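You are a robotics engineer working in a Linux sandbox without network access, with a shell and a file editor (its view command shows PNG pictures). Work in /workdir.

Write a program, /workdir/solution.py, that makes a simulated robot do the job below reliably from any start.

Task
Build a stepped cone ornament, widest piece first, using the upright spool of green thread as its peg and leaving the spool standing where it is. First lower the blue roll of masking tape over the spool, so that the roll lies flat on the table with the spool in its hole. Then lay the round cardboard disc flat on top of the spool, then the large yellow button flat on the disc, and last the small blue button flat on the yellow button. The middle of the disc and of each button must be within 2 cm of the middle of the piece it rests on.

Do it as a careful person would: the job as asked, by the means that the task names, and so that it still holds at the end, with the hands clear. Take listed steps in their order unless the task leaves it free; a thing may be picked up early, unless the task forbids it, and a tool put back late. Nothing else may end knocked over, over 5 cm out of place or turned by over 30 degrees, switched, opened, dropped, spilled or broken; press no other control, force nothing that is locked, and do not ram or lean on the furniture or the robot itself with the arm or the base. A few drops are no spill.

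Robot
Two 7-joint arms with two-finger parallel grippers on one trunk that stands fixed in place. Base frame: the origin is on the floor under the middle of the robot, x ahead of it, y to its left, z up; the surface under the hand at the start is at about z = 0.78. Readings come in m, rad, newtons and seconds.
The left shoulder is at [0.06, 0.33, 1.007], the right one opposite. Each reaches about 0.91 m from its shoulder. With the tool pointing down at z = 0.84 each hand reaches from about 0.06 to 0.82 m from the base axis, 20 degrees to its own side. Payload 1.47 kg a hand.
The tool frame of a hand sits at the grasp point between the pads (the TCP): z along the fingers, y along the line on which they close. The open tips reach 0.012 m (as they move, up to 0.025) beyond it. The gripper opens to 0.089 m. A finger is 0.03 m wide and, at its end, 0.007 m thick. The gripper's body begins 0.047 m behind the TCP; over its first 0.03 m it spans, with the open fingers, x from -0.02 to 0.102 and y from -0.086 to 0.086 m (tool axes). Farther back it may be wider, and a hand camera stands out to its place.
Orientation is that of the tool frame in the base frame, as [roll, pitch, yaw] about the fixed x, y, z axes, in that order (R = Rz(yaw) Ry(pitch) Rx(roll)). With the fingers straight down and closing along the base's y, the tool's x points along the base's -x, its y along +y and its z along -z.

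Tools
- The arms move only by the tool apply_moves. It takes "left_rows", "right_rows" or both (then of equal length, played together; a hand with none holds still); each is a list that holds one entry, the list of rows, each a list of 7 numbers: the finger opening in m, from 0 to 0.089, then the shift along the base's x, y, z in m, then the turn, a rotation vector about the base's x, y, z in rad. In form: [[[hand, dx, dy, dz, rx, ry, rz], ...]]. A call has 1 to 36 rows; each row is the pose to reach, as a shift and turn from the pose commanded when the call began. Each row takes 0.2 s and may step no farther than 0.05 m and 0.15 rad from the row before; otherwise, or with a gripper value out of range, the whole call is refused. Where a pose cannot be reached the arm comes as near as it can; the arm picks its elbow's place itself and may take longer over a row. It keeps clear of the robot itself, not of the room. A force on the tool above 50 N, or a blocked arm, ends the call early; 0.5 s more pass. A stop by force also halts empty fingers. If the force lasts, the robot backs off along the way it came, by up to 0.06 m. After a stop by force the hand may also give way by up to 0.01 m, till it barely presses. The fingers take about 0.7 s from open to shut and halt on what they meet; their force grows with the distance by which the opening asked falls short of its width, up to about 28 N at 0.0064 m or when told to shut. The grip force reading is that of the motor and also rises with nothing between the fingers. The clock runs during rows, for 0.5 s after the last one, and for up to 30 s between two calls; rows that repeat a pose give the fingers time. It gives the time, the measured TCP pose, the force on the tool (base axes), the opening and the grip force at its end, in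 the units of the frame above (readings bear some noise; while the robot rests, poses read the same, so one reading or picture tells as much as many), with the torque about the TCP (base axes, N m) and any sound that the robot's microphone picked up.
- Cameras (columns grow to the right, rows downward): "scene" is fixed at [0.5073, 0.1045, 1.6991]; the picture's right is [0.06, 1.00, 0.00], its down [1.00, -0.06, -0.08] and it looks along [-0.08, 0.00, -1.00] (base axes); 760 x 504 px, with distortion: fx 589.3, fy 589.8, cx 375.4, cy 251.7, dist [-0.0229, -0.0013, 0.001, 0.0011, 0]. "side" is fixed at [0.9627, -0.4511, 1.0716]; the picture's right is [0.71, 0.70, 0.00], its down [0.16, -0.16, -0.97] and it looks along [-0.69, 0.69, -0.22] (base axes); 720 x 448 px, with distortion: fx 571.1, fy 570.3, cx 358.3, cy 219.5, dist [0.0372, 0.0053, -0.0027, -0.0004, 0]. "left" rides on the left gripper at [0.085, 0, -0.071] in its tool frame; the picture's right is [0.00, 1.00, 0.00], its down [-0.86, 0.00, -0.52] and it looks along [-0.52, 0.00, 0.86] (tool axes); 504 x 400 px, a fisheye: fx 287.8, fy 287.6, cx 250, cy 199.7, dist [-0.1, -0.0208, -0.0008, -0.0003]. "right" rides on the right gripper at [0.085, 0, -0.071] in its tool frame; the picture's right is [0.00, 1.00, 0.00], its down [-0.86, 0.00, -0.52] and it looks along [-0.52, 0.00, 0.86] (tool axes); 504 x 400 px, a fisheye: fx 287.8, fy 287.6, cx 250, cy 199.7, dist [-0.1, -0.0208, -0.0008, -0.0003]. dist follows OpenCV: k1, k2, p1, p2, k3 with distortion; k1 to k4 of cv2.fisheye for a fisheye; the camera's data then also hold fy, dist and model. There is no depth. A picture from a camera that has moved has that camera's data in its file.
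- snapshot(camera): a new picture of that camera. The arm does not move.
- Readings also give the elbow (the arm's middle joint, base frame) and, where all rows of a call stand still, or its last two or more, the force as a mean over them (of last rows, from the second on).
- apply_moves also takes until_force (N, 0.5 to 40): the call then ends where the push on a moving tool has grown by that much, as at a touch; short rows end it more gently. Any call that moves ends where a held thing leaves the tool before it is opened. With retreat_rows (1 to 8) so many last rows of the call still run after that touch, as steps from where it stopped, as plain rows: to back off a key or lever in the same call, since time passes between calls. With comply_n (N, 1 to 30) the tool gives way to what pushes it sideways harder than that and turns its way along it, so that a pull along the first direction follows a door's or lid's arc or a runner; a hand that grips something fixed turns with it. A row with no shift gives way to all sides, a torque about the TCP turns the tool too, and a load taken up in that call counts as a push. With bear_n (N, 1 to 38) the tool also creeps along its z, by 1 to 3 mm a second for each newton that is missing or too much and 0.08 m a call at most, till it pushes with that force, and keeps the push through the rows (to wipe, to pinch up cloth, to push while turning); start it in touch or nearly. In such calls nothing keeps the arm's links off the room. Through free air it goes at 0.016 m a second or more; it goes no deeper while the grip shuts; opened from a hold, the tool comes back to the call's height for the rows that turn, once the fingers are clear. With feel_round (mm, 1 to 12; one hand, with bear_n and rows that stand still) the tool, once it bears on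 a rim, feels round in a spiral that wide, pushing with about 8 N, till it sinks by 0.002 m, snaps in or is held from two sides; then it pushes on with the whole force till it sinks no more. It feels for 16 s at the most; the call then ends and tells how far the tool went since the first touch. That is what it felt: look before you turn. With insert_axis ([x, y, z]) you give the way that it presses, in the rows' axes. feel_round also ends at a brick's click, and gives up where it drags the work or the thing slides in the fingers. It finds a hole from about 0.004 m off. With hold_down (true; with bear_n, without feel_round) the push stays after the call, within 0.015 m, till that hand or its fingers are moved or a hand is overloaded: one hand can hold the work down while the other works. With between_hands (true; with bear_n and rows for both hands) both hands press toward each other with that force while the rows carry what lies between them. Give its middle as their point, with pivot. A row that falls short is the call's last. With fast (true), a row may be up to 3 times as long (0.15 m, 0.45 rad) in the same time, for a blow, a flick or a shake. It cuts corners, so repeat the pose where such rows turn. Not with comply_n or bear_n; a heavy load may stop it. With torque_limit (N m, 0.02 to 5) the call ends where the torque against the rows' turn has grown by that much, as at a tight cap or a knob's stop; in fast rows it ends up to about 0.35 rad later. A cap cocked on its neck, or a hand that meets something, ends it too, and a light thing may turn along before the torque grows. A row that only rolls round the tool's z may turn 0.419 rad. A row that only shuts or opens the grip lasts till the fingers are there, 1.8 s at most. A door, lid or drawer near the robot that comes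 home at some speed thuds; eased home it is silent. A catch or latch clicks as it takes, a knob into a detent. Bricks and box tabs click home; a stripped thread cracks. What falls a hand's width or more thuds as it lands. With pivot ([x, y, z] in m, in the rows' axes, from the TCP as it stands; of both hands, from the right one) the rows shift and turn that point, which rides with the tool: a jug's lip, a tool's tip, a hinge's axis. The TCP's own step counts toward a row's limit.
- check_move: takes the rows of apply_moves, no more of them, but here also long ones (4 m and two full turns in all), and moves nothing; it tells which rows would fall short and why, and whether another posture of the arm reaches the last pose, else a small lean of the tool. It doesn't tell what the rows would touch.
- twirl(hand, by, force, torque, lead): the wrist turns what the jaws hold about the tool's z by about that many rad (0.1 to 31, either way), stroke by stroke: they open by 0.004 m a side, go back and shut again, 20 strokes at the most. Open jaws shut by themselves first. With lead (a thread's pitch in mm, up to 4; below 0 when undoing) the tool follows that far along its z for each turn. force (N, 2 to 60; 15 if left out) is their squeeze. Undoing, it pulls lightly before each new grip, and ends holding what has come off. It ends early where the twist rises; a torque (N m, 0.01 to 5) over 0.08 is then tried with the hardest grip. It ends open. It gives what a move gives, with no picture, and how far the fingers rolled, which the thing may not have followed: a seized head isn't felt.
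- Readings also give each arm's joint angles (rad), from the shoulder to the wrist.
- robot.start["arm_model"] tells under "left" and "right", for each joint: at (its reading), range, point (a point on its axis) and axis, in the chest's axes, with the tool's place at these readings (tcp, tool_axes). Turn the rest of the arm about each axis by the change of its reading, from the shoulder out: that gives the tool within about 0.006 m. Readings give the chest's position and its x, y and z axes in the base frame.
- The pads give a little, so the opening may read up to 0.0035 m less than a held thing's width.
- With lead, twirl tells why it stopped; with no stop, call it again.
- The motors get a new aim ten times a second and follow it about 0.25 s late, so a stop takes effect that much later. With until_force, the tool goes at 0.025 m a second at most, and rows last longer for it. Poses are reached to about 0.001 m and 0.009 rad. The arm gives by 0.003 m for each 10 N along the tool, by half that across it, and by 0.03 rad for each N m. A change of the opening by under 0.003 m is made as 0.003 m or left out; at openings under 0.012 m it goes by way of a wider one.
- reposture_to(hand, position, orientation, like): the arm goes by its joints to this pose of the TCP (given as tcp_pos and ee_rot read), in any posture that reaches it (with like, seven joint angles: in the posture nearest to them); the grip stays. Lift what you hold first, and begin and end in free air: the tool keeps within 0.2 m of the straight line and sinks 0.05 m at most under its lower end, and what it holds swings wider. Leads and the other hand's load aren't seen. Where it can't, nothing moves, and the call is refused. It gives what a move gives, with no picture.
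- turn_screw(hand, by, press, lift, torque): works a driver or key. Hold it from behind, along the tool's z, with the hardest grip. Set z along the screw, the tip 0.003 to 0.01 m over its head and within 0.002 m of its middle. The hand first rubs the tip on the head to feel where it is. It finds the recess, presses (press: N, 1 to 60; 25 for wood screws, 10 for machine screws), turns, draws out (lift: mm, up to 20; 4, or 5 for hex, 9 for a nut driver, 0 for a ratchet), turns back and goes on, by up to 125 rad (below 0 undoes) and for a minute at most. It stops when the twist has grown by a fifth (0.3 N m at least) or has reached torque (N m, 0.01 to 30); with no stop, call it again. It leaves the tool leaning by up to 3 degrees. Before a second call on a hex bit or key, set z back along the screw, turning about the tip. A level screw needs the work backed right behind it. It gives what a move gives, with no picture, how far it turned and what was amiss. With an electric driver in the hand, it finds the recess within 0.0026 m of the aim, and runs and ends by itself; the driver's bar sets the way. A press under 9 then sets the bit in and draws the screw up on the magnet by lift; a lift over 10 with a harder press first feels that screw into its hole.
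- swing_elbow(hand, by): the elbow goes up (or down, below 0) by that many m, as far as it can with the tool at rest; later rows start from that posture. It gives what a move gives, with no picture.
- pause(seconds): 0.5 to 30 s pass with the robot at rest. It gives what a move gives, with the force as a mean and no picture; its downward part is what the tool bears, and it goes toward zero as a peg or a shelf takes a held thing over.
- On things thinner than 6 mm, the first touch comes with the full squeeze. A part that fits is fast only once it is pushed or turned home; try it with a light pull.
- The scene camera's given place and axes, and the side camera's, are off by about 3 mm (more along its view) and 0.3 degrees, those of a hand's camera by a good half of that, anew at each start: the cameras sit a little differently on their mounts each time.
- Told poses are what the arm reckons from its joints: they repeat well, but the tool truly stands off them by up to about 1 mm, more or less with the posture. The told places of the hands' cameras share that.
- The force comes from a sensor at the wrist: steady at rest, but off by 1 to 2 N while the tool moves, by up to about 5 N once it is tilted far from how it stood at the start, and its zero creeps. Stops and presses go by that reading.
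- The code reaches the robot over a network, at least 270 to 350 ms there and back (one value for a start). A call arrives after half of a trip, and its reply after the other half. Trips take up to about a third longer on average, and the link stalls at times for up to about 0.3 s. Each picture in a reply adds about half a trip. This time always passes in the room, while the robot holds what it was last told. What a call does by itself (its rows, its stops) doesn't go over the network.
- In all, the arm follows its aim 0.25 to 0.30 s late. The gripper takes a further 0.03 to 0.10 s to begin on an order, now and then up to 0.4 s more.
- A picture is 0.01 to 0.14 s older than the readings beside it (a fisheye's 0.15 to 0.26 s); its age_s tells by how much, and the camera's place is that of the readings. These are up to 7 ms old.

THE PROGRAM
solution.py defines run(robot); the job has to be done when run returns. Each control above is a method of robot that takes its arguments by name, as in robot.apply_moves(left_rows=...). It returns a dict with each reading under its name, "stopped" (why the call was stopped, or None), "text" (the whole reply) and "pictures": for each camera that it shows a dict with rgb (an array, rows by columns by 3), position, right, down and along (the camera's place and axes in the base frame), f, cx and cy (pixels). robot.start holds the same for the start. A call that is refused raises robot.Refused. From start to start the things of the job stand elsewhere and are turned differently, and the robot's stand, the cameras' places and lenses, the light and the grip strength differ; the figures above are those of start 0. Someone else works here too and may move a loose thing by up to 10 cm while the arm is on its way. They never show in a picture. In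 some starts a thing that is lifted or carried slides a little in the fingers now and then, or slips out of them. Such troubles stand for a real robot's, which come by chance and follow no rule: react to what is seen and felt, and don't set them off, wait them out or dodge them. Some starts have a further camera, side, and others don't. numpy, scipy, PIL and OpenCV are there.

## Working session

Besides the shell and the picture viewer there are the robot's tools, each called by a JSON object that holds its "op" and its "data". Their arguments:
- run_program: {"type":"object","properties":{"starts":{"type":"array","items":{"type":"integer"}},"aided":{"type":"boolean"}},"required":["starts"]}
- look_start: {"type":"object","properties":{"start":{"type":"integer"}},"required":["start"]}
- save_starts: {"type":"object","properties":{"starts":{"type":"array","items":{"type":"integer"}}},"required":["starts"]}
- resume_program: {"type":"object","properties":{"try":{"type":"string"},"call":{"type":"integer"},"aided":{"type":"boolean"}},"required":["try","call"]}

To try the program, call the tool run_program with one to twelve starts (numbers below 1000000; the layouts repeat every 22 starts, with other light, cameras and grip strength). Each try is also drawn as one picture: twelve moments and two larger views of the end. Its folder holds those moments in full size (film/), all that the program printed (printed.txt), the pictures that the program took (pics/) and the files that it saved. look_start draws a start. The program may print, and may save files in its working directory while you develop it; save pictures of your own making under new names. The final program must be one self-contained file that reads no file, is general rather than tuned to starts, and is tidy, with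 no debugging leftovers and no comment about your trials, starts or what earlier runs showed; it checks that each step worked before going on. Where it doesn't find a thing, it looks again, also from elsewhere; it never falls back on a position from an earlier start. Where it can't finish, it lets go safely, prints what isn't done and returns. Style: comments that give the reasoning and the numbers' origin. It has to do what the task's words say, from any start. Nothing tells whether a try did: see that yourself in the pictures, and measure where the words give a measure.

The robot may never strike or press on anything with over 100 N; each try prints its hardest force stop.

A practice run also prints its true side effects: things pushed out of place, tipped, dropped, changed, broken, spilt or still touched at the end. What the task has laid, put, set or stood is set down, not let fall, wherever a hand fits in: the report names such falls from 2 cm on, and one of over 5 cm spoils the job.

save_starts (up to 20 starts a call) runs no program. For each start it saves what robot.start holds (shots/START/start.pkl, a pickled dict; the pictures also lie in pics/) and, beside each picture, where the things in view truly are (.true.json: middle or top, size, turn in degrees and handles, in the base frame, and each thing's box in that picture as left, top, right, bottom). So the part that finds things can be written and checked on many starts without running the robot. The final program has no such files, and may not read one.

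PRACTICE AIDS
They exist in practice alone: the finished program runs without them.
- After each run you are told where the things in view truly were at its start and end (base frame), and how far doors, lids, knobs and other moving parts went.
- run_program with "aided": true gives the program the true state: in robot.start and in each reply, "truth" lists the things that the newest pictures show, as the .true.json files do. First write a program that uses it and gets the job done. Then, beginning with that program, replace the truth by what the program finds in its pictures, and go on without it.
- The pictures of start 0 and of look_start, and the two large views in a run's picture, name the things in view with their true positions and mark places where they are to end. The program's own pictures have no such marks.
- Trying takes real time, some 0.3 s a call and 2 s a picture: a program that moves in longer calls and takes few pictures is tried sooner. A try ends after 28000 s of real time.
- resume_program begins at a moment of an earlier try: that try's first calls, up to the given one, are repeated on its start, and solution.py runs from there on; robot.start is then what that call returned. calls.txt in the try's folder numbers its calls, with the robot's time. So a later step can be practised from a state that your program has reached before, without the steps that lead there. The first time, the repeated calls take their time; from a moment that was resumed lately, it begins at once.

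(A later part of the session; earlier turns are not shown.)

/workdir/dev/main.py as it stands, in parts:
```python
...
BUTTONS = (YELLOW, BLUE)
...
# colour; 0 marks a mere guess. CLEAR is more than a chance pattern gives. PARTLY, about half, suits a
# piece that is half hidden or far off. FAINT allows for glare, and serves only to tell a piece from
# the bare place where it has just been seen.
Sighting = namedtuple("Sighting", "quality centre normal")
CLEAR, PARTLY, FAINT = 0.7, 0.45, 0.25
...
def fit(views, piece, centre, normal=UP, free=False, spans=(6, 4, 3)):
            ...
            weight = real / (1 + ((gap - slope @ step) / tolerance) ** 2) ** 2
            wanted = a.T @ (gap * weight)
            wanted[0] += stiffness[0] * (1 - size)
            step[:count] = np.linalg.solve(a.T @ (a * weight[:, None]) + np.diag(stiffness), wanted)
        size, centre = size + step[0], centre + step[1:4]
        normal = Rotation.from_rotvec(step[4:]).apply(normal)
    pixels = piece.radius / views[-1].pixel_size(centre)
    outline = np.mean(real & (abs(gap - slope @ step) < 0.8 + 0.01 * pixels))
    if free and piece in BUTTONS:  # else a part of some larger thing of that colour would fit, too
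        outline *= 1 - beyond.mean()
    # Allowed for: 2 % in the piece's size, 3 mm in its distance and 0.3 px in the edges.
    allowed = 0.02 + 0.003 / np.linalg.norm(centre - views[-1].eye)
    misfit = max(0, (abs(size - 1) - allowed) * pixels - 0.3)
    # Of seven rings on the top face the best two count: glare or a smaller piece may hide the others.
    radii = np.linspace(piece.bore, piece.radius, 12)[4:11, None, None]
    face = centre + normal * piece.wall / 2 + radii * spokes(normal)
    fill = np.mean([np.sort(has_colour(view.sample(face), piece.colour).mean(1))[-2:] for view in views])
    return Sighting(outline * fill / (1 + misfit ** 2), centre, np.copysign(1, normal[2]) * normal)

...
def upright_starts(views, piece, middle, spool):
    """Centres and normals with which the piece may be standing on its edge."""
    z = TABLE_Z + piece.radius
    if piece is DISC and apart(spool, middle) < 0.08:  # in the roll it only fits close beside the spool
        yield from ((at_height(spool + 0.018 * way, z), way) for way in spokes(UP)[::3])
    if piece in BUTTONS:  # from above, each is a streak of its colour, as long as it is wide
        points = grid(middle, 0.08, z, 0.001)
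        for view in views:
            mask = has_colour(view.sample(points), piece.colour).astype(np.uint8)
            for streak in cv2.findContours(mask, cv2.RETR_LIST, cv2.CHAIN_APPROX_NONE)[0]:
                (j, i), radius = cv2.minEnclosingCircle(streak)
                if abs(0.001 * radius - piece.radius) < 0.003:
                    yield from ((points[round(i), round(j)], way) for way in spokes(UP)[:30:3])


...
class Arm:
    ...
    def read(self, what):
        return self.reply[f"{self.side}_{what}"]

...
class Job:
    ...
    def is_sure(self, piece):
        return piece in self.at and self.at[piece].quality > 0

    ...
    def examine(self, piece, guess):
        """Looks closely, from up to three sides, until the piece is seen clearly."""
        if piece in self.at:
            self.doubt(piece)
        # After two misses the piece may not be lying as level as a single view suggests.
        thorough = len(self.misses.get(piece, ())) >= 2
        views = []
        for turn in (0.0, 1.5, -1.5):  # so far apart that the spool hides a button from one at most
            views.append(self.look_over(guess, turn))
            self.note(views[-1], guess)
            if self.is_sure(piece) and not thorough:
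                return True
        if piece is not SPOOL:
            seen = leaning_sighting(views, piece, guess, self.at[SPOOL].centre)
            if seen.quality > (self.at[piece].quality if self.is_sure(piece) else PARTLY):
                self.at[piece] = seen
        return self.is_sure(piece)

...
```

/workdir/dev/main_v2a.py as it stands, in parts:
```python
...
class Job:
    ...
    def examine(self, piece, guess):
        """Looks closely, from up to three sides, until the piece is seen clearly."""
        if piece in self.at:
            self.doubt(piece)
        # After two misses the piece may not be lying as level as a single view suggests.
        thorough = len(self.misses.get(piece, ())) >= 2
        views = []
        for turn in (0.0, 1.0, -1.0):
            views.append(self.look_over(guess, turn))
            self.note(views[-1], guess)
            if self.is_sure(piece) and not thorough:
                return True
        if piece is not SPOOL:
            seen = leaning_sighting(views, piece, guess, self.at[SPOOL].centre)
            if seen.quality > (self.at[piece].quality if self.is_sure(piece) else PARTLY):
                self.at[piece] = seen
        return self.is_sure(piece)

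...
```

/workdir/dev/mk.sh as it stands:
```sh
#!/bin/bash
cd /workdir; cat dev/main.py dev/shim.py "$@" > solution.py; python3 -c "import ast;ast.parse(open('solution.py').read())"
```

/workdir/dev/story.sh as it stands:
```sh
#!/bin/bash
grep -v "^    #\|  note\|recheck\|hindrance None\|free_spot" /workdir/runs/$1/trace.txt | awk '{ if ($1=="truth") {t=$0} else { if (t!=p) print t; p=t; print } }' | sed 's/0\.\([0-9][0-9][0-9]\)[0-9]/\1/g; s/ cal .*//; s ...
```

View /tmp/a.png

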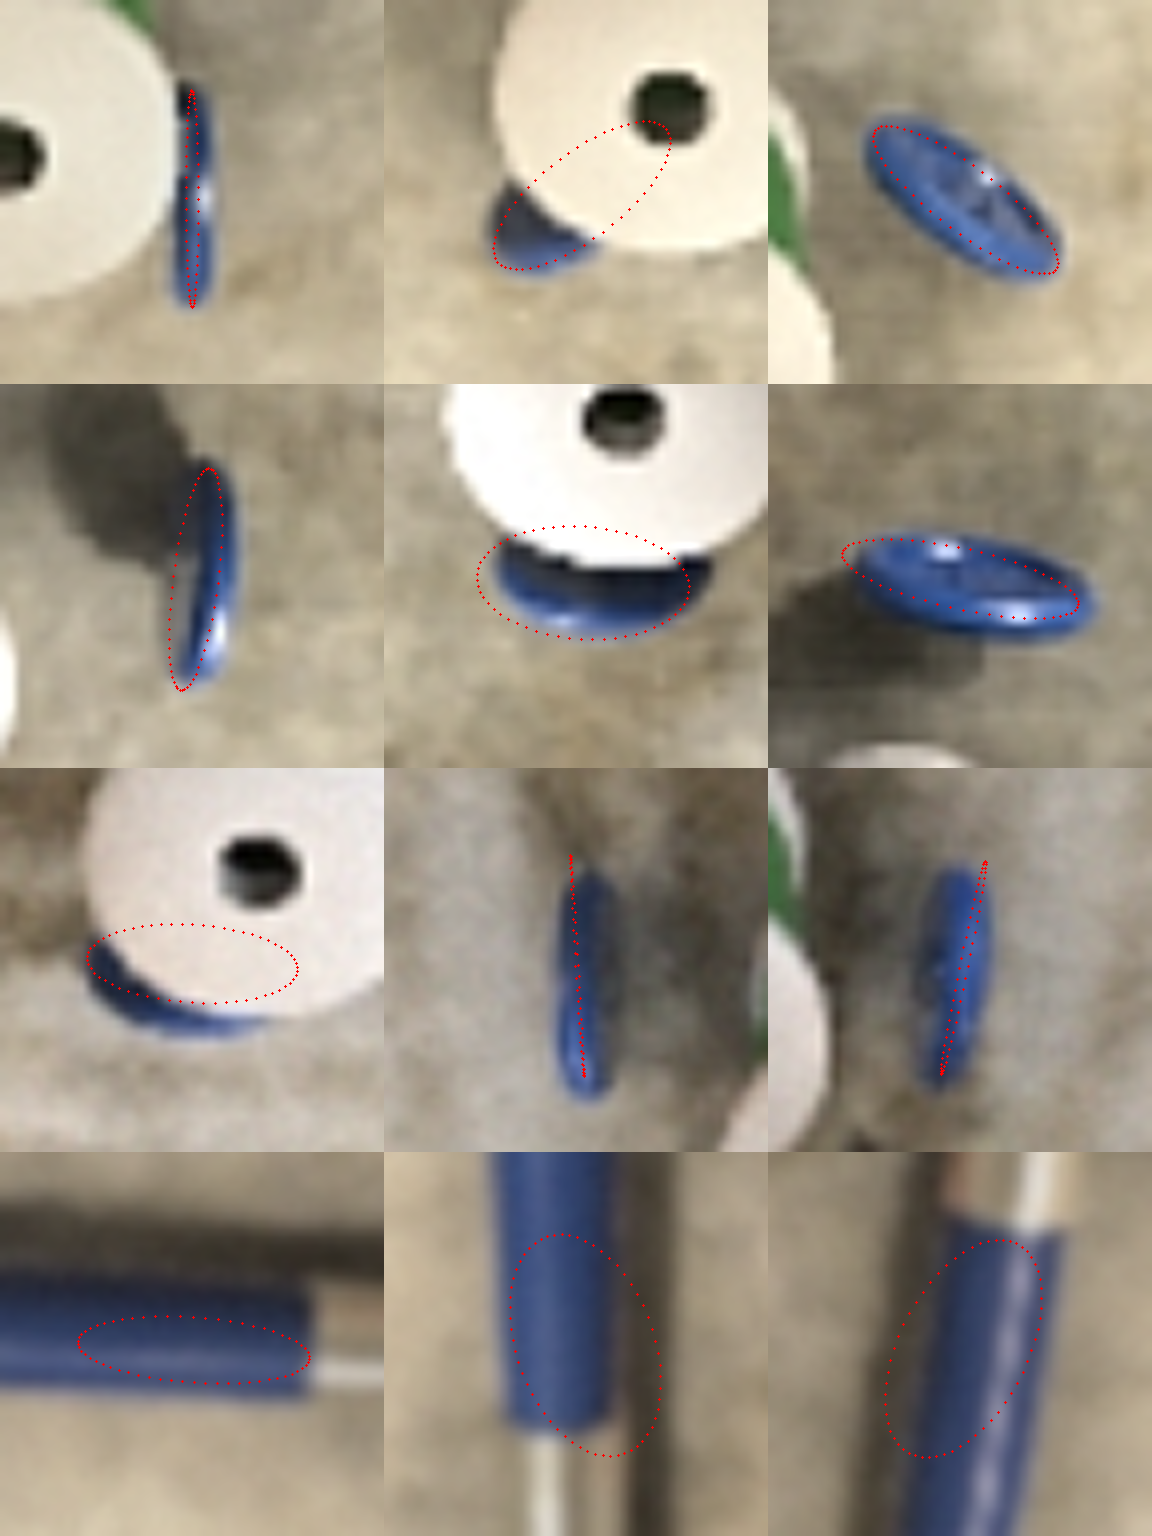

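```bash
cd /workdir && python3 - <<'E'
p='dev/main.py'
s=open(p).read()
def rep(old,new):
    global s
    assert old in s, old
    s=s.replace(old,new)
rep('''        outline *= 1 - beyond.mean()
''','''        outline *= beyond.mean() < 0.04
''')
open(p,'w').write(s)
E
time python3 dev/askew.py | grep -v "cardbo\|roll o" | sort -k1.20 | awk '{print}' | sed 's/blue b/blue__/' | awk '{for(i=1;i<=NF;i++) if ($i ~ /^q0/) print $i, $0}' | sort -r | cut -d' ' -f2- | head -42
```

```text
046/10 #267 blue__ q0.82 t  5 true t180  err    0 z782 fromspool 28 fromguess 1 FOUND
046/10 #258 blue__ q0.71 t  6 true t180  err    0 z782 fromspool 28 fromguess 28 FOUND
034/8  #266 blue__ q0.61 t 89 true t90   err    1 z791 fromspool 27 fromguess 28 FOUND
034/19 #103 yellow q0.61 t 16 true t180  err    4 z782 fromspool 26 fromguess 4 FOUND
035/4  #73  yellow q0.50 t 11 true t0    err    2 z782 fromspool 25 fromguess 41 FOUND
045/14 #71  blue__ q0.45 t 80 true t90   err    2 z791 fromspool 28 fromguess 28
044/9  #102 blue__ q0.40 t 89 true t90   err    2 z791 fromspool 33 fromguess 31
045/14 #186 blue__ q0.37 t 86 true t90   err    3 z791 fromspool 28 fromguess 27
034/8  #203 blue__ q0.30 t 81 true t90   err    1 z791 fromspool 28 fromguess 36
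034/3  #174 blue__ q0.30 t 67 true t49   err    4 z789 fromspool 32 fromguess 55
035/4  #64  yellow q0.29 t 41 true t0    err    2 z782 fromspool 25 fromguess 27
033/1  #93  yellow q0.27 t 89 true t86   err    2 z791 fromspool 29 fromguess 55
034/3  #228 yellow q0.22 t 76 true t54   err    1 z790 fromspool 25 fromguess 19
045/14 #3   blue__ q0.18 t 87 true t90   err    1 z791 fromspool 30 fromguess 3
046/10 #164 blue__ q0.17 t 71 true t180  err   12 z782 fromspool 29 fromguess 78
046/10 #79  blue__ q0.16 t 68 true t180  err    8 z782 fromspool 29 fromguess 22
045/14 #28  blue__ q0.13 t 83 true t90   err    4 z791 fromspool 30 fromguess 77
039/3  #199 yellow q0.13 t 82 true t0    err  394 z782 fromspool 113 fromguess 404
035/6  #94  blue__ q0.13 t 64 true t180  err    7 z782 fromspool 27 fromguess 24
034/8  #372 blue__ q0.13 t 89 true t90   err    2 z791 fromspool 27 fromguess 25
039/3  #79  yellow q0.12 t 85 true t0    err  467 z782 fromspool 25 fromguess 478
045/14 #15  blue__ q0.11 t 88 true t90   err    1 z791 fromspool 30 fromguess 34
035/4  #208 blue__ q0.11 t 84 true t180  err    9 z782 fromspool 27 fromguess 45
039/3  #128 yellow q0.10 t 72 true t0    err    9 z782 fromspool 25 fromguess 25
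034/17 #157 blue__ q0.07 t 78 true t0    err   10 z782 fromspool 25 fromguess 11
046/10 #93  blue__ q0.00 t 28 true t180  err  235 z782 fromspool 29 fromguess 243
046/10 #215 blue__ q0.00 t 84 true t180  err    9 z782 fromspool 29 fromguess 34
046/10 #202 blue__ q0.00 t 48 true t180  err  238 z782 fromspool 29 fromguess 244
046/10 #188 blue__ q0.00 t 84 true t180  err    9 z782 fromspool 29 fromguess 34
046/10 #179 blue__ q0.00 t 83 true t180  err    9 z782 fromspool 29 fromguess 19
046/10 #154 blue__ q0.00 t 15 true t180  err  237 z782 fromspool 29 fromguess 236
046/10 #138 blue__ q0.00 t 72 true t180  err  235 z782 fromspool 29 fromguess 235
046/10 #122 blue__ q0.00 t 23 true t180  err  238 z782 fromspool 29 fromguess 235
046/10 #106 blue__ q0.00 t  3 true t180  err  237 z782 fromspool 29 fromguess 260
045/14 #168 blue__ q0.00 t 87 true t90   err    6 z791 fromspool 28 fromguess 89
044/9  #3   blue__ q0.00 t 73 true t90   err    6 z791 fromspool 33 fromguess 9
044/9  #27  blue__ q0.00 t 35 true t90   err   38 z791 fromspool 33 fromguess 79
044/9  #13  blue__ q0.00 t 84 true t90   err    6 z791 fromspool 33 fromguess 47
035/9  #111 blue__ q0.00 t 89 true t90   err    7 z791 fromspool 33 fromguess 9
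035/2  #120 blue__ q0.00 t 51 true t0    err   71 z829 fromspool 3 fromguess 24
035/14 #94  blue__ q0.00 t 20 true t0    err   60 z829 fromspool 2 fromguess 28
035/12 #86  blue__ q0.00 t 68 true t0    err    8 z782 fromspool 24 fromguess 10
real	0m44.025s
user	1m24.973s
sys	0m0.470s
```

```bash
cd /workdir && python3 - <<'E'
p='dev/main.py'
s=open(p).read()
def rep(old,new):
    global s
    assert old in s, old
    s=s.replace(old,new)
rep('''    if free and piece in BUTTONS:  # else a part of some larger thing of that colour would fit, too
        outline *= beyond.mean() < 0.04
''','''    if free and piece in BUTTONS and beyond.mean() > 0.04:
        outline *= FAINT / CLEAR  # it may well be a part of a larger thing of that colour, like the roll
''')
rep('''        for turn in (0.0, 1.5, -1.5):  # so far apart that the spool hides a button from one at most
''','''        for turn in (0.0, 1.0, -1.0):
''')
rep('''            if seen.quality > (self.at[piece].quality if self.is_sure(piece) else PARTLY):
''','''            least = FAINT if piece in BUTTONS else PARTLY  # the spool may hide a button from two sides
            if seen.quality > (self.at[piece].quality if self.is_sure(piece) else least):
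''')
rep('''# piece that is half hidden or far off. FAINT allows for glare, and serves only to tell a piece from
# the bare place where it has just been seen.
''','''# piece that is half hidden or far off. FAINT allows for glare, and serves only where little else could
# show: at the place where the piece has just been seen, or on a lone patch of its colour.
''')
rep('''    if piece in BUTTONS:  # from above, each is a streak of its colour, as long as it is wide
''','''    if piece in BUTTONS:  # from above it is a streak of its colour, one diameter long
''')
open(p,'w').write(s)
E
python3 dev/askew.py | grep -v "cardbo\|roll o" | sed 's/blue b/blue__/' | awk '{for(i=1;i<=NF;i++) if ($i ~ /^q0/) print $i, $0}' | sort -r | cut -d' ' -f2- | head -24; python3 dev/mkresume.py 035_start9 035_start14 035_start10 035_start0 034_start8
```

```text
046/10 #267 blue__ q0.82 t  5 true t180  err    0 z782 fromspool 28 fromguess 1 FOUND
046/10 #258 blue__ q0.71 t  6 true t180  err    0 z782 fromspool 28 fromguess 28 FOUND
034/8  #266 blue__ q0.61 t 89 true t90   err    1 z791 fromspool 27 fromguess 28 FOUND
034/19 #103 yellow q0.61 t 16 true t180  err    4 z782 fromspool 26 fromguess 4 FOUND
035/4  #73  yellow q0.50 t 11 true t0    err    2 z782 fromspool 25 fromguess 41 FOUND
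045/14 #71  blue__ q0.45 t 80 true t90   err    2 z791 fromspool 28 fromguess 28
044/9  #102 blue__ q0.40 t 89 true t90   err    2 z791 fromspool 33 fromguess 31
045/14 #186 blue__ q0.37 t 86 true t90   err    3 z791 fromspool 28 fromguess 27
034/8  #203 blue__ q0.30 t 81 true t90   err    1 z791 fromspool 28 fromguess 36
034/3  #174 blue__ q0.30 t 67 true t49   err    4 z789 fromspool 32 fromguess 55
035/4  #64  yellow q0.29 t 41 true t0    err    2 z782 fromspool 25 fromguess 27
035/2  #120 blue__ q0.28 t 15 true t0    err    2 z829 fromspool 23 fromguess 1
033/1  #93  yellow q0.27 t 89 true t86   err    2 z791 fromspool 29 fromguess 55
046/10 #138 blue__ q0.23 t 68 true t180  err  251 z782 fromspool 29 fromguess 235
046/10 #122 blue__ q0.23 t 67 true t180  err  259 z782 fromspool 29 fromguess 235
046/10 #154 blue__ q0.22 t 66 true t180  err  238 z782 fromspool 29 fromguess 236
035/10 #106 blue__ q0.22 t 71 true t78   err   25 z815 fromspool 35 fromguess 3
034/3  #228 yellow q0.22 t 76 true t54   err    1 z790 fromspool 25 fromguess 19
046/10 #202 blue__ q0.21 t 81 true t180  err  251 z782 fromspool 29 fromguess 244
045/14 #168 blue__ q0.20 t 86 true t90   err    1 z791 fromspool 28 fromguess 89
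046/10 #93  blue__ q0.19 t 88 true t180  err  239 z782 fromspool 29 fromguess 243
046/10 #106 blue__ q0.19 t 65 true t180  err  246 z782 fromspool 29 fromguess 260
045/14 #3   blue__ q0.18 t 87 true t90   err    1 z791 fromspool 30 fromguess 3
045/14 #28  blue__ q0.18 t 58 true t90   err   26 z791 fromspool 30 fromguess 77
```

{"op": "resume_program", "data": {"try": "035_start9", "call": 126, "aided": true}}

```text
start 9: the program ran to its end; ended at 697 s after 227 calls; force stops 0; side effects: none; picture: runs/048_start9/film.png
truly, at the start (base frame, m): masking tape middle [0.494, 0.127, 0.792], turned 111.0 degrees; marble table top [0.785, 0.0, 0.78], turned -90.0 degrees; cardboard disc middle [0.497, -0.104, 0.782], turned -64.0 degrees; thread spool middle [0.651, -0.034, 0.801], turned -90.0 degrees; button middle [0.564, -0.203, 0.782], turned 88.0 degrees; button middle [0.544, 0.034, 0.782], turned -134.0 degrees; wide blue brush middle [0.665, 0.37, 0.786], turned -88.0 degrees; button middle [0.695, -0.262, 0.782], turned -90.0 degrees; button middle [0.678, -0.335, 0.782], turned 51.0 degrees; thin red brush middle [0.7, 0.36, 0.783], turned -82.0 degrees; button middle [0.669, -0.372, 0.782], turned 98.0 degrees; red paint pot middle [0.78, 0.27, 0.802], turned -90.0 degrees
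truly, at the end (base frame, m): masking tape middle [0.654, -0.034, 0.792], turned 120.0 degrees; marble table top [0.785, 0.0, 0.78], turned -90.0 degrees; cardboard disc middle [0.652, -0.033, 0.825], turned -64.0 degrees; thread spool middle [0.651, -0.034, 0.801], turned -90.0 degrees; button middle [0.652, -0.032, 0.829], turned 104.0 degrees; button middle [0.653, -0.035, 0.832], turned 116.0 degrees
truly, parts that move: glue gun trigger turns from 0 (shut) to 24 (open) degrees: -0 at the start, -0 to -0 on the way, -0 at the end; loaded hot glue stick slides from 0 (shut) to 46 (open) mm: 0 at the start, 0 to 0 on the way, 0 at the end
The ornament is built.
```

{"op": "resume_program", "data": {"try": "035_start14", "call": 109, "aided": true}}

```text
start 14: the program ran to its end; ended at 564 s after 197 calls; force stops 0; side effects: none; picture: runs/049_start14/film.png
truly, at the start (base frame, m): masking tape middle [0.51, 0.111, 0.792], turned -175.0 degrees; marble table top [0.735, 0.05, 0.78], turned -90.0 degrees; cardboard disc middle [0.387, 0.008, 0.782], turned -173.0 degrees; thread spool middle [0.692, 0.089, 0.801], turned -90.0 degrees; button middle [0.557, -0.026, 0.782], turned -4.0 degrees; button middle [0.571, 0.247, 0.782], turned 171.0 degrees; wide blue brush middle [0.615, 0.42, 0.786], turned -88.0 degrees; thin red brush middle [0.65, 0.41, 0.783], turned -82.0 degrees; button middle [0.645, -0.212, 0.782], turned -90.0 degrees; red paint pot middle [0.73, 0.32, 0.802], turned -90.0 degrees; button middle [0.628, -0.285, 0.782], turned 51.0 degrees
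truly, at the end (base frame, m): masking tape middle [0.691, 0.088, 0.792], turned -179.0 degrees; marble table top [0.735, 0.05, 0.78], turned -90.0 degrees; cardboard disc middle [0.693, 0.088, 0.825], turned -156.0 degrees; thread spool middle [0.692, 0.089, 0.801], turned -90.0 degrees; button middle [0.693, 0.089, 0.829], turned 5.0 degrees; button middle [0.694, 0.089, 0.832], turned -47.0 degrees; wide blue brush middle [0.615, 0.42, 0.786], turned -88.0 degrees; eraser middle [0.62, -0.52, 0.786], turned -90.0 degrees; crayon middle [0.615, -0.42, 0.784], turned -90.0 degrees; thin red brush middle [0.65, 0.41, 0.783], turned -82.0 degrees; button middle [0.619, -0.322, 0.782], turned 98.0 degrees
truly, parts that move: glue gun trigger turns from 0 (shut) to 24 (open) degrees: -0 at the start, -0 to -0 on the way, -0 at the end; loaded hot glue stick slides from 0 (shut) to 46 (open) mm: 0 at the start, 0 to 0 on the way, 0 at the end
The ornament is built.
```

```bash
cd /workdir; ls runs | tail -3; dev/story.sh 048_start9 | grep -v "plan\|pick.*True\|lower.*True" | head -70; echo ======; dev/story.sh 049_start14 | grep -v "plan\|pick.*True\|lower.*True" | head -50
```

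```text
047_start0
048_start9
049_start14
      truth maskin [652 -035 792] t0; cardbo [654 -035 825] t0; thread [651 -034 801] t0; button [655 -040 829] t0; button [661 -065 791] t90
  survey roll q0.00 [649 -039 792] t0; yell q0.00 [647 -043 782] t0
  examine blue button False q0.00 [652 -062 782] t0
  examine blue button False q0.00 [652 -062 782] t0
  examine blue button False q0.00 [652 -062 782] t0
  examine roll of tape True q0.88 [652 -035 792] t0
  hindrance cardboard disc
  examine cardboard disc True q0.92 [653 -035 825] t0
  transfer cardboard disc True aside
      truth maskin [652 -035 792] t0; cardbo [611 -160 782] t0; thread [651 -034 801] t0; button [611 -164 786] t0; button [661 -065 791] t90
  examine cardboard disc True q1.00 [610 -159 782] t0
  examine roll of tape True q0.97 [652 -035 792] t0
  pick roll of tape False
  transfer roll of tape False aside
      truth maskin [652 -035 792] t0; cardbo [611 -160 782] t0; thread [651 -034 801] t0; button [611 -164 786] t0; button [662 -065 791] t90
  examine roll of tape True q0.95 [652 -035 792] t0
  pick roll of tape False
  transfer roll of tape False aside
  examine roll of tape True q0.98 [652 -035 792] t0
  transfer roll of tape True aside
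      truth maskin [569 102 792] t0; cardbo [611 -160 782] t0; thread [651 -034 801] t0; button [611 -164 786] t0; button [662 -065 791] t90
  examine roll of tape True q0.95 [569 101 792] t0
  examine blue button True q0.62 [661 -066 790] t88
  examine roll of tape True q0.94 [569 101 792] t0
  examine blue button True q0.84 [661 -065 790] t89
  transfer blue button True aside
      truth maskin [569 102 792] t0; cardbo [611 -160 782] t0; thread [651 -034 801] t0; button [611 -164 786] t0; button [545 -083 782] t180
  examine blue button True q1.00 [544 -083 782] t0
  examine roll of tape True q0.95 [569 101 792] t0
      truth maskin [573 017 858] t0; cardbo [611 -160 782] t0; thread [651 -034 801] t0; button [611 -164 786] t0; button [545 -083 782] t180
  transfer roll of tape True 
      truth maskin [654 -034 792] t0; cardbo [611 -160 782] t0; thread [651 -034 801] t0; button [611 -164 786] t0; button [545 -083 782] t180
  examine roll of tape True q0.94 [654 -033 792] t0
  examine cardboard disc True q1.00 [610 -159 782] t0
  examine yellow button True q1.00 [611 -164 786] t0
  transfer yellow button True aside
      truth maskin [654 -034 792] t0; cardbo [612 -161 782] t0; thread [651 -034 801] t0; button [582 -240 782] t0; button [545 -083 782] t180
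  examine yellow button True q1.00 [582 -239 782] t0
  examine cardboard disc True q1.00 [611 -161 782] t0
      truth maskin [654 -034 792] t0; cardbo [647 -129 846] t0; thread [651 -034 801] t0; button [582 -240 782] t0; button [545 -083 782] t180
  transfer cardboard disc True 
      truth maskin [654 -034 792] t0; cardbo [652 -033 825] t0; thread [651 -034 801] t0; button [582 -240 782] t0; button [545 -083 782] t180
  examine cardboard disc True q0.92 [651 -033 825] t0
  examine yellow button True q0.92 [582 -239 782] t0
      truth maskin [654 -034 792] t0; cardbo [652 -033 825] t0; thread [651 -034 801] t0; button [647 -109 846] t0; button [545 -083 782] t180
  transfer yellow button True 
      truth maskin [654 -034 792] t0; cardbo [652 -033 825] t0; thread [651 -034 801] t0; button [652 -032 829] t0; button [545 -083 782] t180
  examine yellow button True q0.85 [651 -032 829] t0
  examine blue button True q1.00 [544 -083 782] t0
      truth maskin [654 -034 792] t0; cardbo [652 -033 825] t0; thread [651 -034 801] t0; button [652 -032 829] t0; button [587 010 846] t180
  transfer blue button True 
      truth maskin [654 -034 792] t0; cardbo [652 -033 825] t0; thread [651 -034 801] t0; button [652 -032 829] t0; button [653 -035 832] t180
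  examine blue button True q0.98 [652 -035 833] t0
======
      truth maskin [691 090 792] t0; cardbo [694 089 825] t0; thread [692 089 801] t0; button [694 090 829] t0; button [671 110 791] t90
  survey roll q0.00 [686 086 792] t0; yell q0.00 [686 095 782] t0
      truth maskin [691 090 792] t0; cardbo [694 089 825] t0; thread [692 089 801] t0; button [694 090 829] t0; button [671 110 791] t90; button [645 -212 782] t0
  examine blue button False q0.00 [673 107 782] t0
      truth maskin [691 090 792] t0; cardbo [694 089 825] t0; thread [692 089 801] t0; button [694 090 829] t0; button [671 110 791] t90
  examine blue button False q0.00 [673 107 782] t0
      truth maskin [691 090 792] t0; cardbo [694 089 825] t0; thread [692 089 801] t0; button [694 090 829] t0; button [671 110 791] t90; button [645 -212 782] t0
  examine blue button False q0.00 [673 107 782] t0
  examine roll of tape True q0.95 [691 091 792] t0
  hindrance cardboard disc
  examine cardboard disc True q0.88 [693 089 825] t0
  transfer cardboard disc True aside
      truth maskin [691 090 792] t0; cardbo [620 -021 782] t0; thread [692 089 801] t0; button [621 -020 786] t0; button [671 110 791] t90; button [645 -212 782] t0
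  examine cardboard disc True q1.00 [620 -020 782] t0
  examine roll of tape True q0.98 [691 091 792] t0
  transfer roll of tape True aside
      truth maskin [580 200 792] t0; cardbo [620 -021 782] t0; thread [692 089 801] t0; button [621 -020 786] t0; button [671 110 791] t90; button [645 -212 782] t0
  examine roll of tape True q0.98 [579 201 792] t0
  examine blue button True q0.60 [670 111 790] t88
  examine roll of tape True q0.97 [579 201 792] t0
  examine blue button True q0.76 [670 111 790] t89
  transfer blue button True aside
      truth maskin [580 200 792] t0; cardbo [620 -021 782] t0; thread [692 089 801] t0; button [621 -020 786] t0; button [573 092 782] t180; button [645 -212 782] t0
  examine blue button True q0.96 [573 092 782] t0
  examine roll of tape True q0.98 [579 201 792] t0
      truth maskin [675 182 857] t0; cardbo [620 -021 782] t0; thread [692 089 801] t0; button [621 -020 786] t0; button [573 092 782] t180; button [645 -212 782] t0
  transfer roll of tape True 
      truth maskin [691 088 792] t0; cardbo [620 -021 782] t0; thread [692 089 801] t0; button [621 -020 786] t0; button [573 092 782] t180; button [645 -212 782] t0
  examine roll of tape True q0.98 [691 089 792] t0
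  examine cardboard disc True q1.00 [620 -020 782] t0
  examine yellow button True q1.00 [621 -019 786] t0
  transfer yellow button True aside
      truth maskin [691 088 792] t0; cardbo [621 -020 782] t0; thread [692 089 801] t0; button [540 008 782] t0; button [573 092 782] t180; button [645 -212 782] t0
  examine yellow button True q1.00 [540 009 782] t0
  examine cardboard disc True q1.00 [621 -019 782] t0
      truth maskin [691 088 792] t0; cardbo [618 029 846] t0; thread [692 089 801] t0; button [540 008 782] t0; button [573 092 782] t180; button [645 -212 782] t0
  transfer cardboard disc True 
      truth maskin [691 088 792] t0; cardbo [693 088 825] t0; thread [692 089 801] t0; button [540 008 782] t0; button [573 092 782] t180; button [645 -212 782] t0
  examine cardboard disc True q0.92 [692 088 825] t0
  examine yellow button True q1.00 [540 009 782] t0
      truth maskin [691 088 792] t0; cardbo [693 088 825] t0; thread [692 089 801] t0; button [634 040 847] t1; button [573 092 782] t180; button [645 -212 782] t0
  transfer yellow button True 
      truth maskin [691 088 792] t0; cardbo [693 088 825] t0; thread [692 089 801] t0; button [693 089 829] t0; button [573 092 782] t180; button [645 -212 782] t0
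  examine yellow button True q0.95 [693 089 829] t0
  examine blue button True q1.00 [573 092 782] t0
      truth maskin [691 088 792] t0; cardbo [693 088 825] t0; thread [692 089 801] t0; button [693 089 829] t0; button [633 040 846] t180; button [645 -212 782] t0
  transfer blue button True 
      truth maskin [691 088 792] t0; cardbo [693 088 825] t0; thread [692 089 801] t0; button [693 089 829] t0; button [694 089 832] t180; button [645 -212 782] t0
  examine blue button True q1.00 [694 089 833] t0
```

```bash
cd /workdir && sed -n 60,95p dev/main.py; sed -n 172,335p dev/main.py
```

```text
def at_height(point, z):
    return np.array([point[0], point[1], z])


# ------------------------------------------------------------------------------------------ seeing

# quality is the share of the outline that shows, times the share of the face that has the right
# colour; 0 marks a mere guess. CLEAR is more than a chance pattern gives. PARTLY, about half, suits a
# piece that is half hidden or far off. FAINT allows for glare, and serves only where little else could
# show: at the place where the piece has just been seen, or on a lone patch of its colour.
Sighting = namedtuple("Sighting", "quality centre normal")
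CLEAR, PARTLY, FAINT = 0.7, 0.45, 0.25
NOTHING = Sighting(0.0, AREA_MIDDLE, UP)


def best_of(found):
    return max(found, key=lambda seen: seen.quality, default=NOTHING)


def is_level(seen):
    return seen.normal[2] > np.cos(0.12)  # a few times the noise of a measured tilt


def is_on_edge(seen):
    return seen.normal[2] < np.cos(0.9)  # between a piece that leans on the roll and one that stands in it


def droop(piece, seen):
    """How far a tilt puts the piece's low edge under its middle."""
    return piece.radius * np.linalg.norm(seen.normal[:2])


def grid(middle, half, z, cell):
    """A level raster of points. Sampled in a picture, it gives a plan view at that height."""
    xs, ys = (m + cell * np.arange(-round(h / cell), round(h / cell) + 1)
              for m, h in zip(middle, np.broadcast_to(half, 2)))
    ray = points - view.eye
    return outward - np.outer(np.sum(outward * ray, 1) / (ray @ normal), normal)


def edge_gaps(view, piece, centre, normal, size, span):
    """Looks for the strongest edge within span pixels of the expected outline, spoke by spoke.

    Returns the gaps in pixels, how they depend on (size, x, y, z, three turns), which are real, and
    where the piece's colour goes on beyond the outline.
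    """
    normal = np.copysign(1, normal @ (view.eye - centre)) * normal  # of the face that the camera sees
    outward = spokes(normal)
    top = centre + normal * piece.wall / 2
    radius = np.full(len(outward), piece.radius)
    # Where the wall faces the camera the outline is the lower rim. The spool's white top stands out
    # against its own thread, so its upper rim is used all round.
    lower = (outward @ (view.eye - top) > piece.radius) & (piece is not SPOOL)
    if piece is ROLL:  # where the tape meets the core there is a second circle
        radius = np.r_[radius, np.full(len(outward), piece.bore)]
        lower = np.r_[lower, np.zeros(len(outward), bool)]
        outward = np.vstack([outward, outward])
    rim = top + size * radius[:, None] * outward - np.outer(lower, normal * piece.wall)
    across = np.cross(rim - view.eye, np.cross(normal, outward))  # square to the outline as it is seen
    across /= np.linalg.norm(across, axis=1, keepdims=True)
    rim += (piece.height - piece.wall) / 2 * (across - outward)  # a rounded rim looks alike from all sides
    pixel = view.pixel_size(top)
    steps = np.arange(-span - 1, span + 1.1, 0.5)
    line = view.sample(rim[:, None] + pixel * steps[:, None] * across[:, None])
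    beyond = has_colour(line[:, -1], piece.colour)
    # Colour differences weigh more than brightness, so that a rim beats its own shadow.
    line = line @ np.array([[4, -4, 0], [0, -2.5, 2.5], [0, 0.7, 0]]).T / line.mean((1, 2), keepdims=True)
    change = np.nan_to_num(np.linalg.norm(line[:, 4:] - line[:, :-4], axis=2))
    # An edge is a peak of the change that stands above the grain.
    peak = change[:, 1:-1] * (change[:, 1:-1] >= np.maximum(np.maximum(change[:, :-2], change[:, 2:]), 0.15))
    slope = np.column_stack([radius * np.sum(across * outward, 1), across, np.cross(rim - centre, across)]) / pixel
    return steps[3 + peak.argmax(1)], slope, peak.any(1), beyond


def fit(views, piece, centre, normal=UP, free=False, spans=(6, 4, 3)):
    """Pulls the piece's outline onto the edges in the pictures and rates the result.

    Height and tilt stay as given unless free, which takes two views. The size may vary: a size that
    comes out wrong tells that the piece is nearer or farther than assumed.
    """
    count, size = 7 if free else 3, 1.0
    stiffness = np.array([1e3, 1e4, 1e4, 1e4, 10, 10, 10])[:count]  # 1 / (3 %, 1 cm, 0.3 rad) squared
    for span in spans:
        edges = [edge_gaps(view, piece, centre, normal, size, span) for view in views]
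        gap, slope, real, beyond = map(np.concatenate, zip(*edges))
        step, a = np.zeros(7), slope[:, :count]
        for tolerance in (span, span / 2, 1.5, 1.5, 1.5):  # edges of other things lose their weight
            weight = real / (1 + ((gap - slope @ step) / tolerance) ** 2) ** 2
            wanted = a.T @ (gap * weight)
            wanted[0] += stiffness[0] * (1 - size)
            step[:count] = np.linalg.solve(a.T @ (a * weight[:, None]) + np.diag(stiffness), wanted)
        size, centre = size + step[0], centre + step[1:4]
        normal = Rotation.from_rotvec(step[4:]).apply(normal)
    pixels = piece.radius / views[-1].pixel_size(centre)
    outline = np.mean(real & (abs(gap - slope @ step) < 0.8 + 0.01 * pixels))
    if free and piece in BUTTONS and beyond.mean() > 0.04:
        outline *= FAINT / CLEAR  # it may well be a part of a larger thing of that colour, like the roll
    # Allowed for: 2 % in the piece's size, 3 mm in its distance and 0.3 px in the edges.
    allowed = 0.02 + 0.003 / np.linalg.norm(centre - views[-1].eye)
    misfit = max(0, (abs(size - 1) - allowed) * pixels - 0.3)
    # Of seven rings on the top face the best two count: glare or a smaller piece may hide the others.
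    radii = np.linspace(piece.bore, piece.radius, 12)[4:11, None, None]
    face = centre + normal * piece.wall / 2 + radii * spokes(normal)
    fill = np.mean([np.sort(has_colour(view.sample(face), piece.colour).mean(1))[-2:] for view in views])
    return Sighting(outline * fill / (1 + misfit ** 2), centre, np.copysign(1, normal[2]) * normal)


def ring_mean(plan, inner, outer, cell):
    """The mean of a plan view over a ring around each of its points."""
    n = int(np.ceil(outer / cell))
    radius = cell * np.hypot(*np.mgrid[-n:n + 1, -n:n + 1])
    ring = ((radius >= inner) & (radius <= outer)).astype(np.float32)
    return cv2.filter2D(plan.astype(np.float32), -1, ring / ring.sum(), borderType=cv2.BORDER_REPLICATE)


def candidates(views, piece, foot, middle, half):
    """Likely centres within half of middle, the best first, for a piece whose underside is at foot."""
    cell = 0.001 if piece is SPOOL else 0.002
    points = grid(middle, np.add(half, piece.radius), foot + piece.height, cell)
    if piece is SPOOL:  # a dark hole in an even white face
        white = np.nan_to_num(views[0].sample(points).min(2))
        face = ring_mean(white, 0.0065, 0.0105, cell)
        rough = np.sqrt(abs(ring_mean(white ** 2, 0.0065, 0.0105, cell) - face ** 2))
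        score = (face - ring_mean(white, 0, 0.0015, cell) - 3 * rough) / (face + 0.1)
    else:  # the right colour on the top face, and little of it just beside
        mask = np.mean([has_colour(view.sample(points), piece.colour) for view in views], 0)
        score = ring_mean(mask, piece.bore, piece.radius, cell)
        score -= 0.5 * ring_mean(mask, piece.radius + 0.002, piece.radius + 0.008, cell)
        if piece is ROLL:
            score -= ring_mean(mask, piece.bore - 0.008, piece.bore - 0.001, cell)
    for _ in range(60):
        i, j = np.unravel_index(score.argmax(), score.shape)
        if score[i, j] < 0.12:  # a low bar, since fit does the real sifting
            return
        yield points[i, j] - UP * piece.height / 2
        cv2.circle(score, (int(j), int(i)), 6, -1.0, -1)


def spool_sighting(view, centre):
    """Rates a supposed spool. Its white rim may fade into the table, so the thread counts for more."""
    seen = fit([view], SPOOL, centre, spans=(3,))  # a wider search would stray to the spool's foot
    ray = view.eye - centre
    toward = heading(np.arctan2(ray[1], ray[0]))
    # Halfway up, the side is hidden by neither the top nor the roll: green across, but not beside.
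    across = np.array([[-0.006, -0.003, 0.003, 0.006], [-0.023, -0.02, 0.02, 0.023]])[..., None]
    green = has_colour(view.sample(centre + 0.011 * toward + across * np.cross(UP, toward)), "green").mean(1)
    # The quarter of the rim that has thread behind it always shows.
    quality = green[0] * (1 - green[1]) * np.interp(seen.quality, [0, 0.25, 1], [0, 0.8, 1])
    if ray @ toward < 0.36 * ray[2]:  # within 20 degrees of its axis the top may hide the thread
        quality = max(quality, seen.quality)
    return seen._replace(quality=quality)


def level_sightings(view, piece, foot, middle, half):
    """Where the piece may be lying level with its underside at foot."""
    centres = candidates([view], piece, foot, middle, half)
    if piece is SPOOL:  # any dark speck on white is a candidate, so all of them are tried
        return [spool_sighting(view, centre) for centre in centres]
    return [fit([view], piece, centre) for centre in islice(centres, 6)]


def upright_starts(views, piece, middle, spool):
    """Centres and normals with which the piece may be standing on its edge."""
    z = TABLE_Z + piece.radius
    if piece is DISC and apart(spool, middle) < 0.08:  # in the roll it only fits close beside the spool
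        yield from ((at_height(spool + 0.018 * way, z), way) for way in spokes(UP)[::3])
    if piece in BUTTONS:  # from above it is a streak of its colour, one diameter long
        points = grid(middle, 0.08, z, 0.001)
        for view in views:
            mask = has_colour(view.sample(points), piece.colour).astype(np.uint8)
            for streak in cv2.findContours(mask, cv2.RETR_LIST, cv2.CHAIN_APPROX_NONE)[0]:
                (j, i), radius = cv2.minEnclosingCircle(streak)
                if abs(0.001 * radius - piece.radius) < 0.003:
                    yield from ((points[round(i), round(j)], way) for way in spokes(UP)[:30:3])


def leaning_sighting(views, piece, middle, spool):
    """The piece at any height and tilt, from several views: for one that has come down askew."""
    # The fits start level, at 35 degrees (from the spool down to the roll) and at 70 (down in the hole).
    tilts = [UP, *(0.82 * UP + 0.57 * spokes(UP)[::10]), *(0.34 * UP + 0.94 * spokes(UP)[::5])]
    found = [fit(views, piece, *start, free=True) for start in upright_starts(views, piece, middle, spool)]
    for foot in TABLE_Z + np.arange(0, 0.05, 0.01):
        for centre in islice(candidates(views, piece, foot, middle, 0.08), 2):
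            found += [fit(views, piece, centre, tilt, free=True, spans=(10, 6, 4, 3)) for tilt in tilts]
    seen = best_of(found)
    if is_on_edge(seen):  # its hidden lower part leaves the height open, so it is taken to be on the table
        return seen._replace(centre=at_height(seen.centre, TABLE_Z + droop(piece, seen)))
    return seen


# ------------------------------------------------------------------------------------------ moving

# yaw is where the hand's camera side faces, unwrapped; lean tips the fingers from the vertical that
# way, which extends the reach and keeps both fingertips at one height.
Pose = namedtuple("Pose", "pos yaw lean")
WIDE = 0.089
PAD = 0.015  # half a finger's width


def tool_axes(yaw, lean):
```

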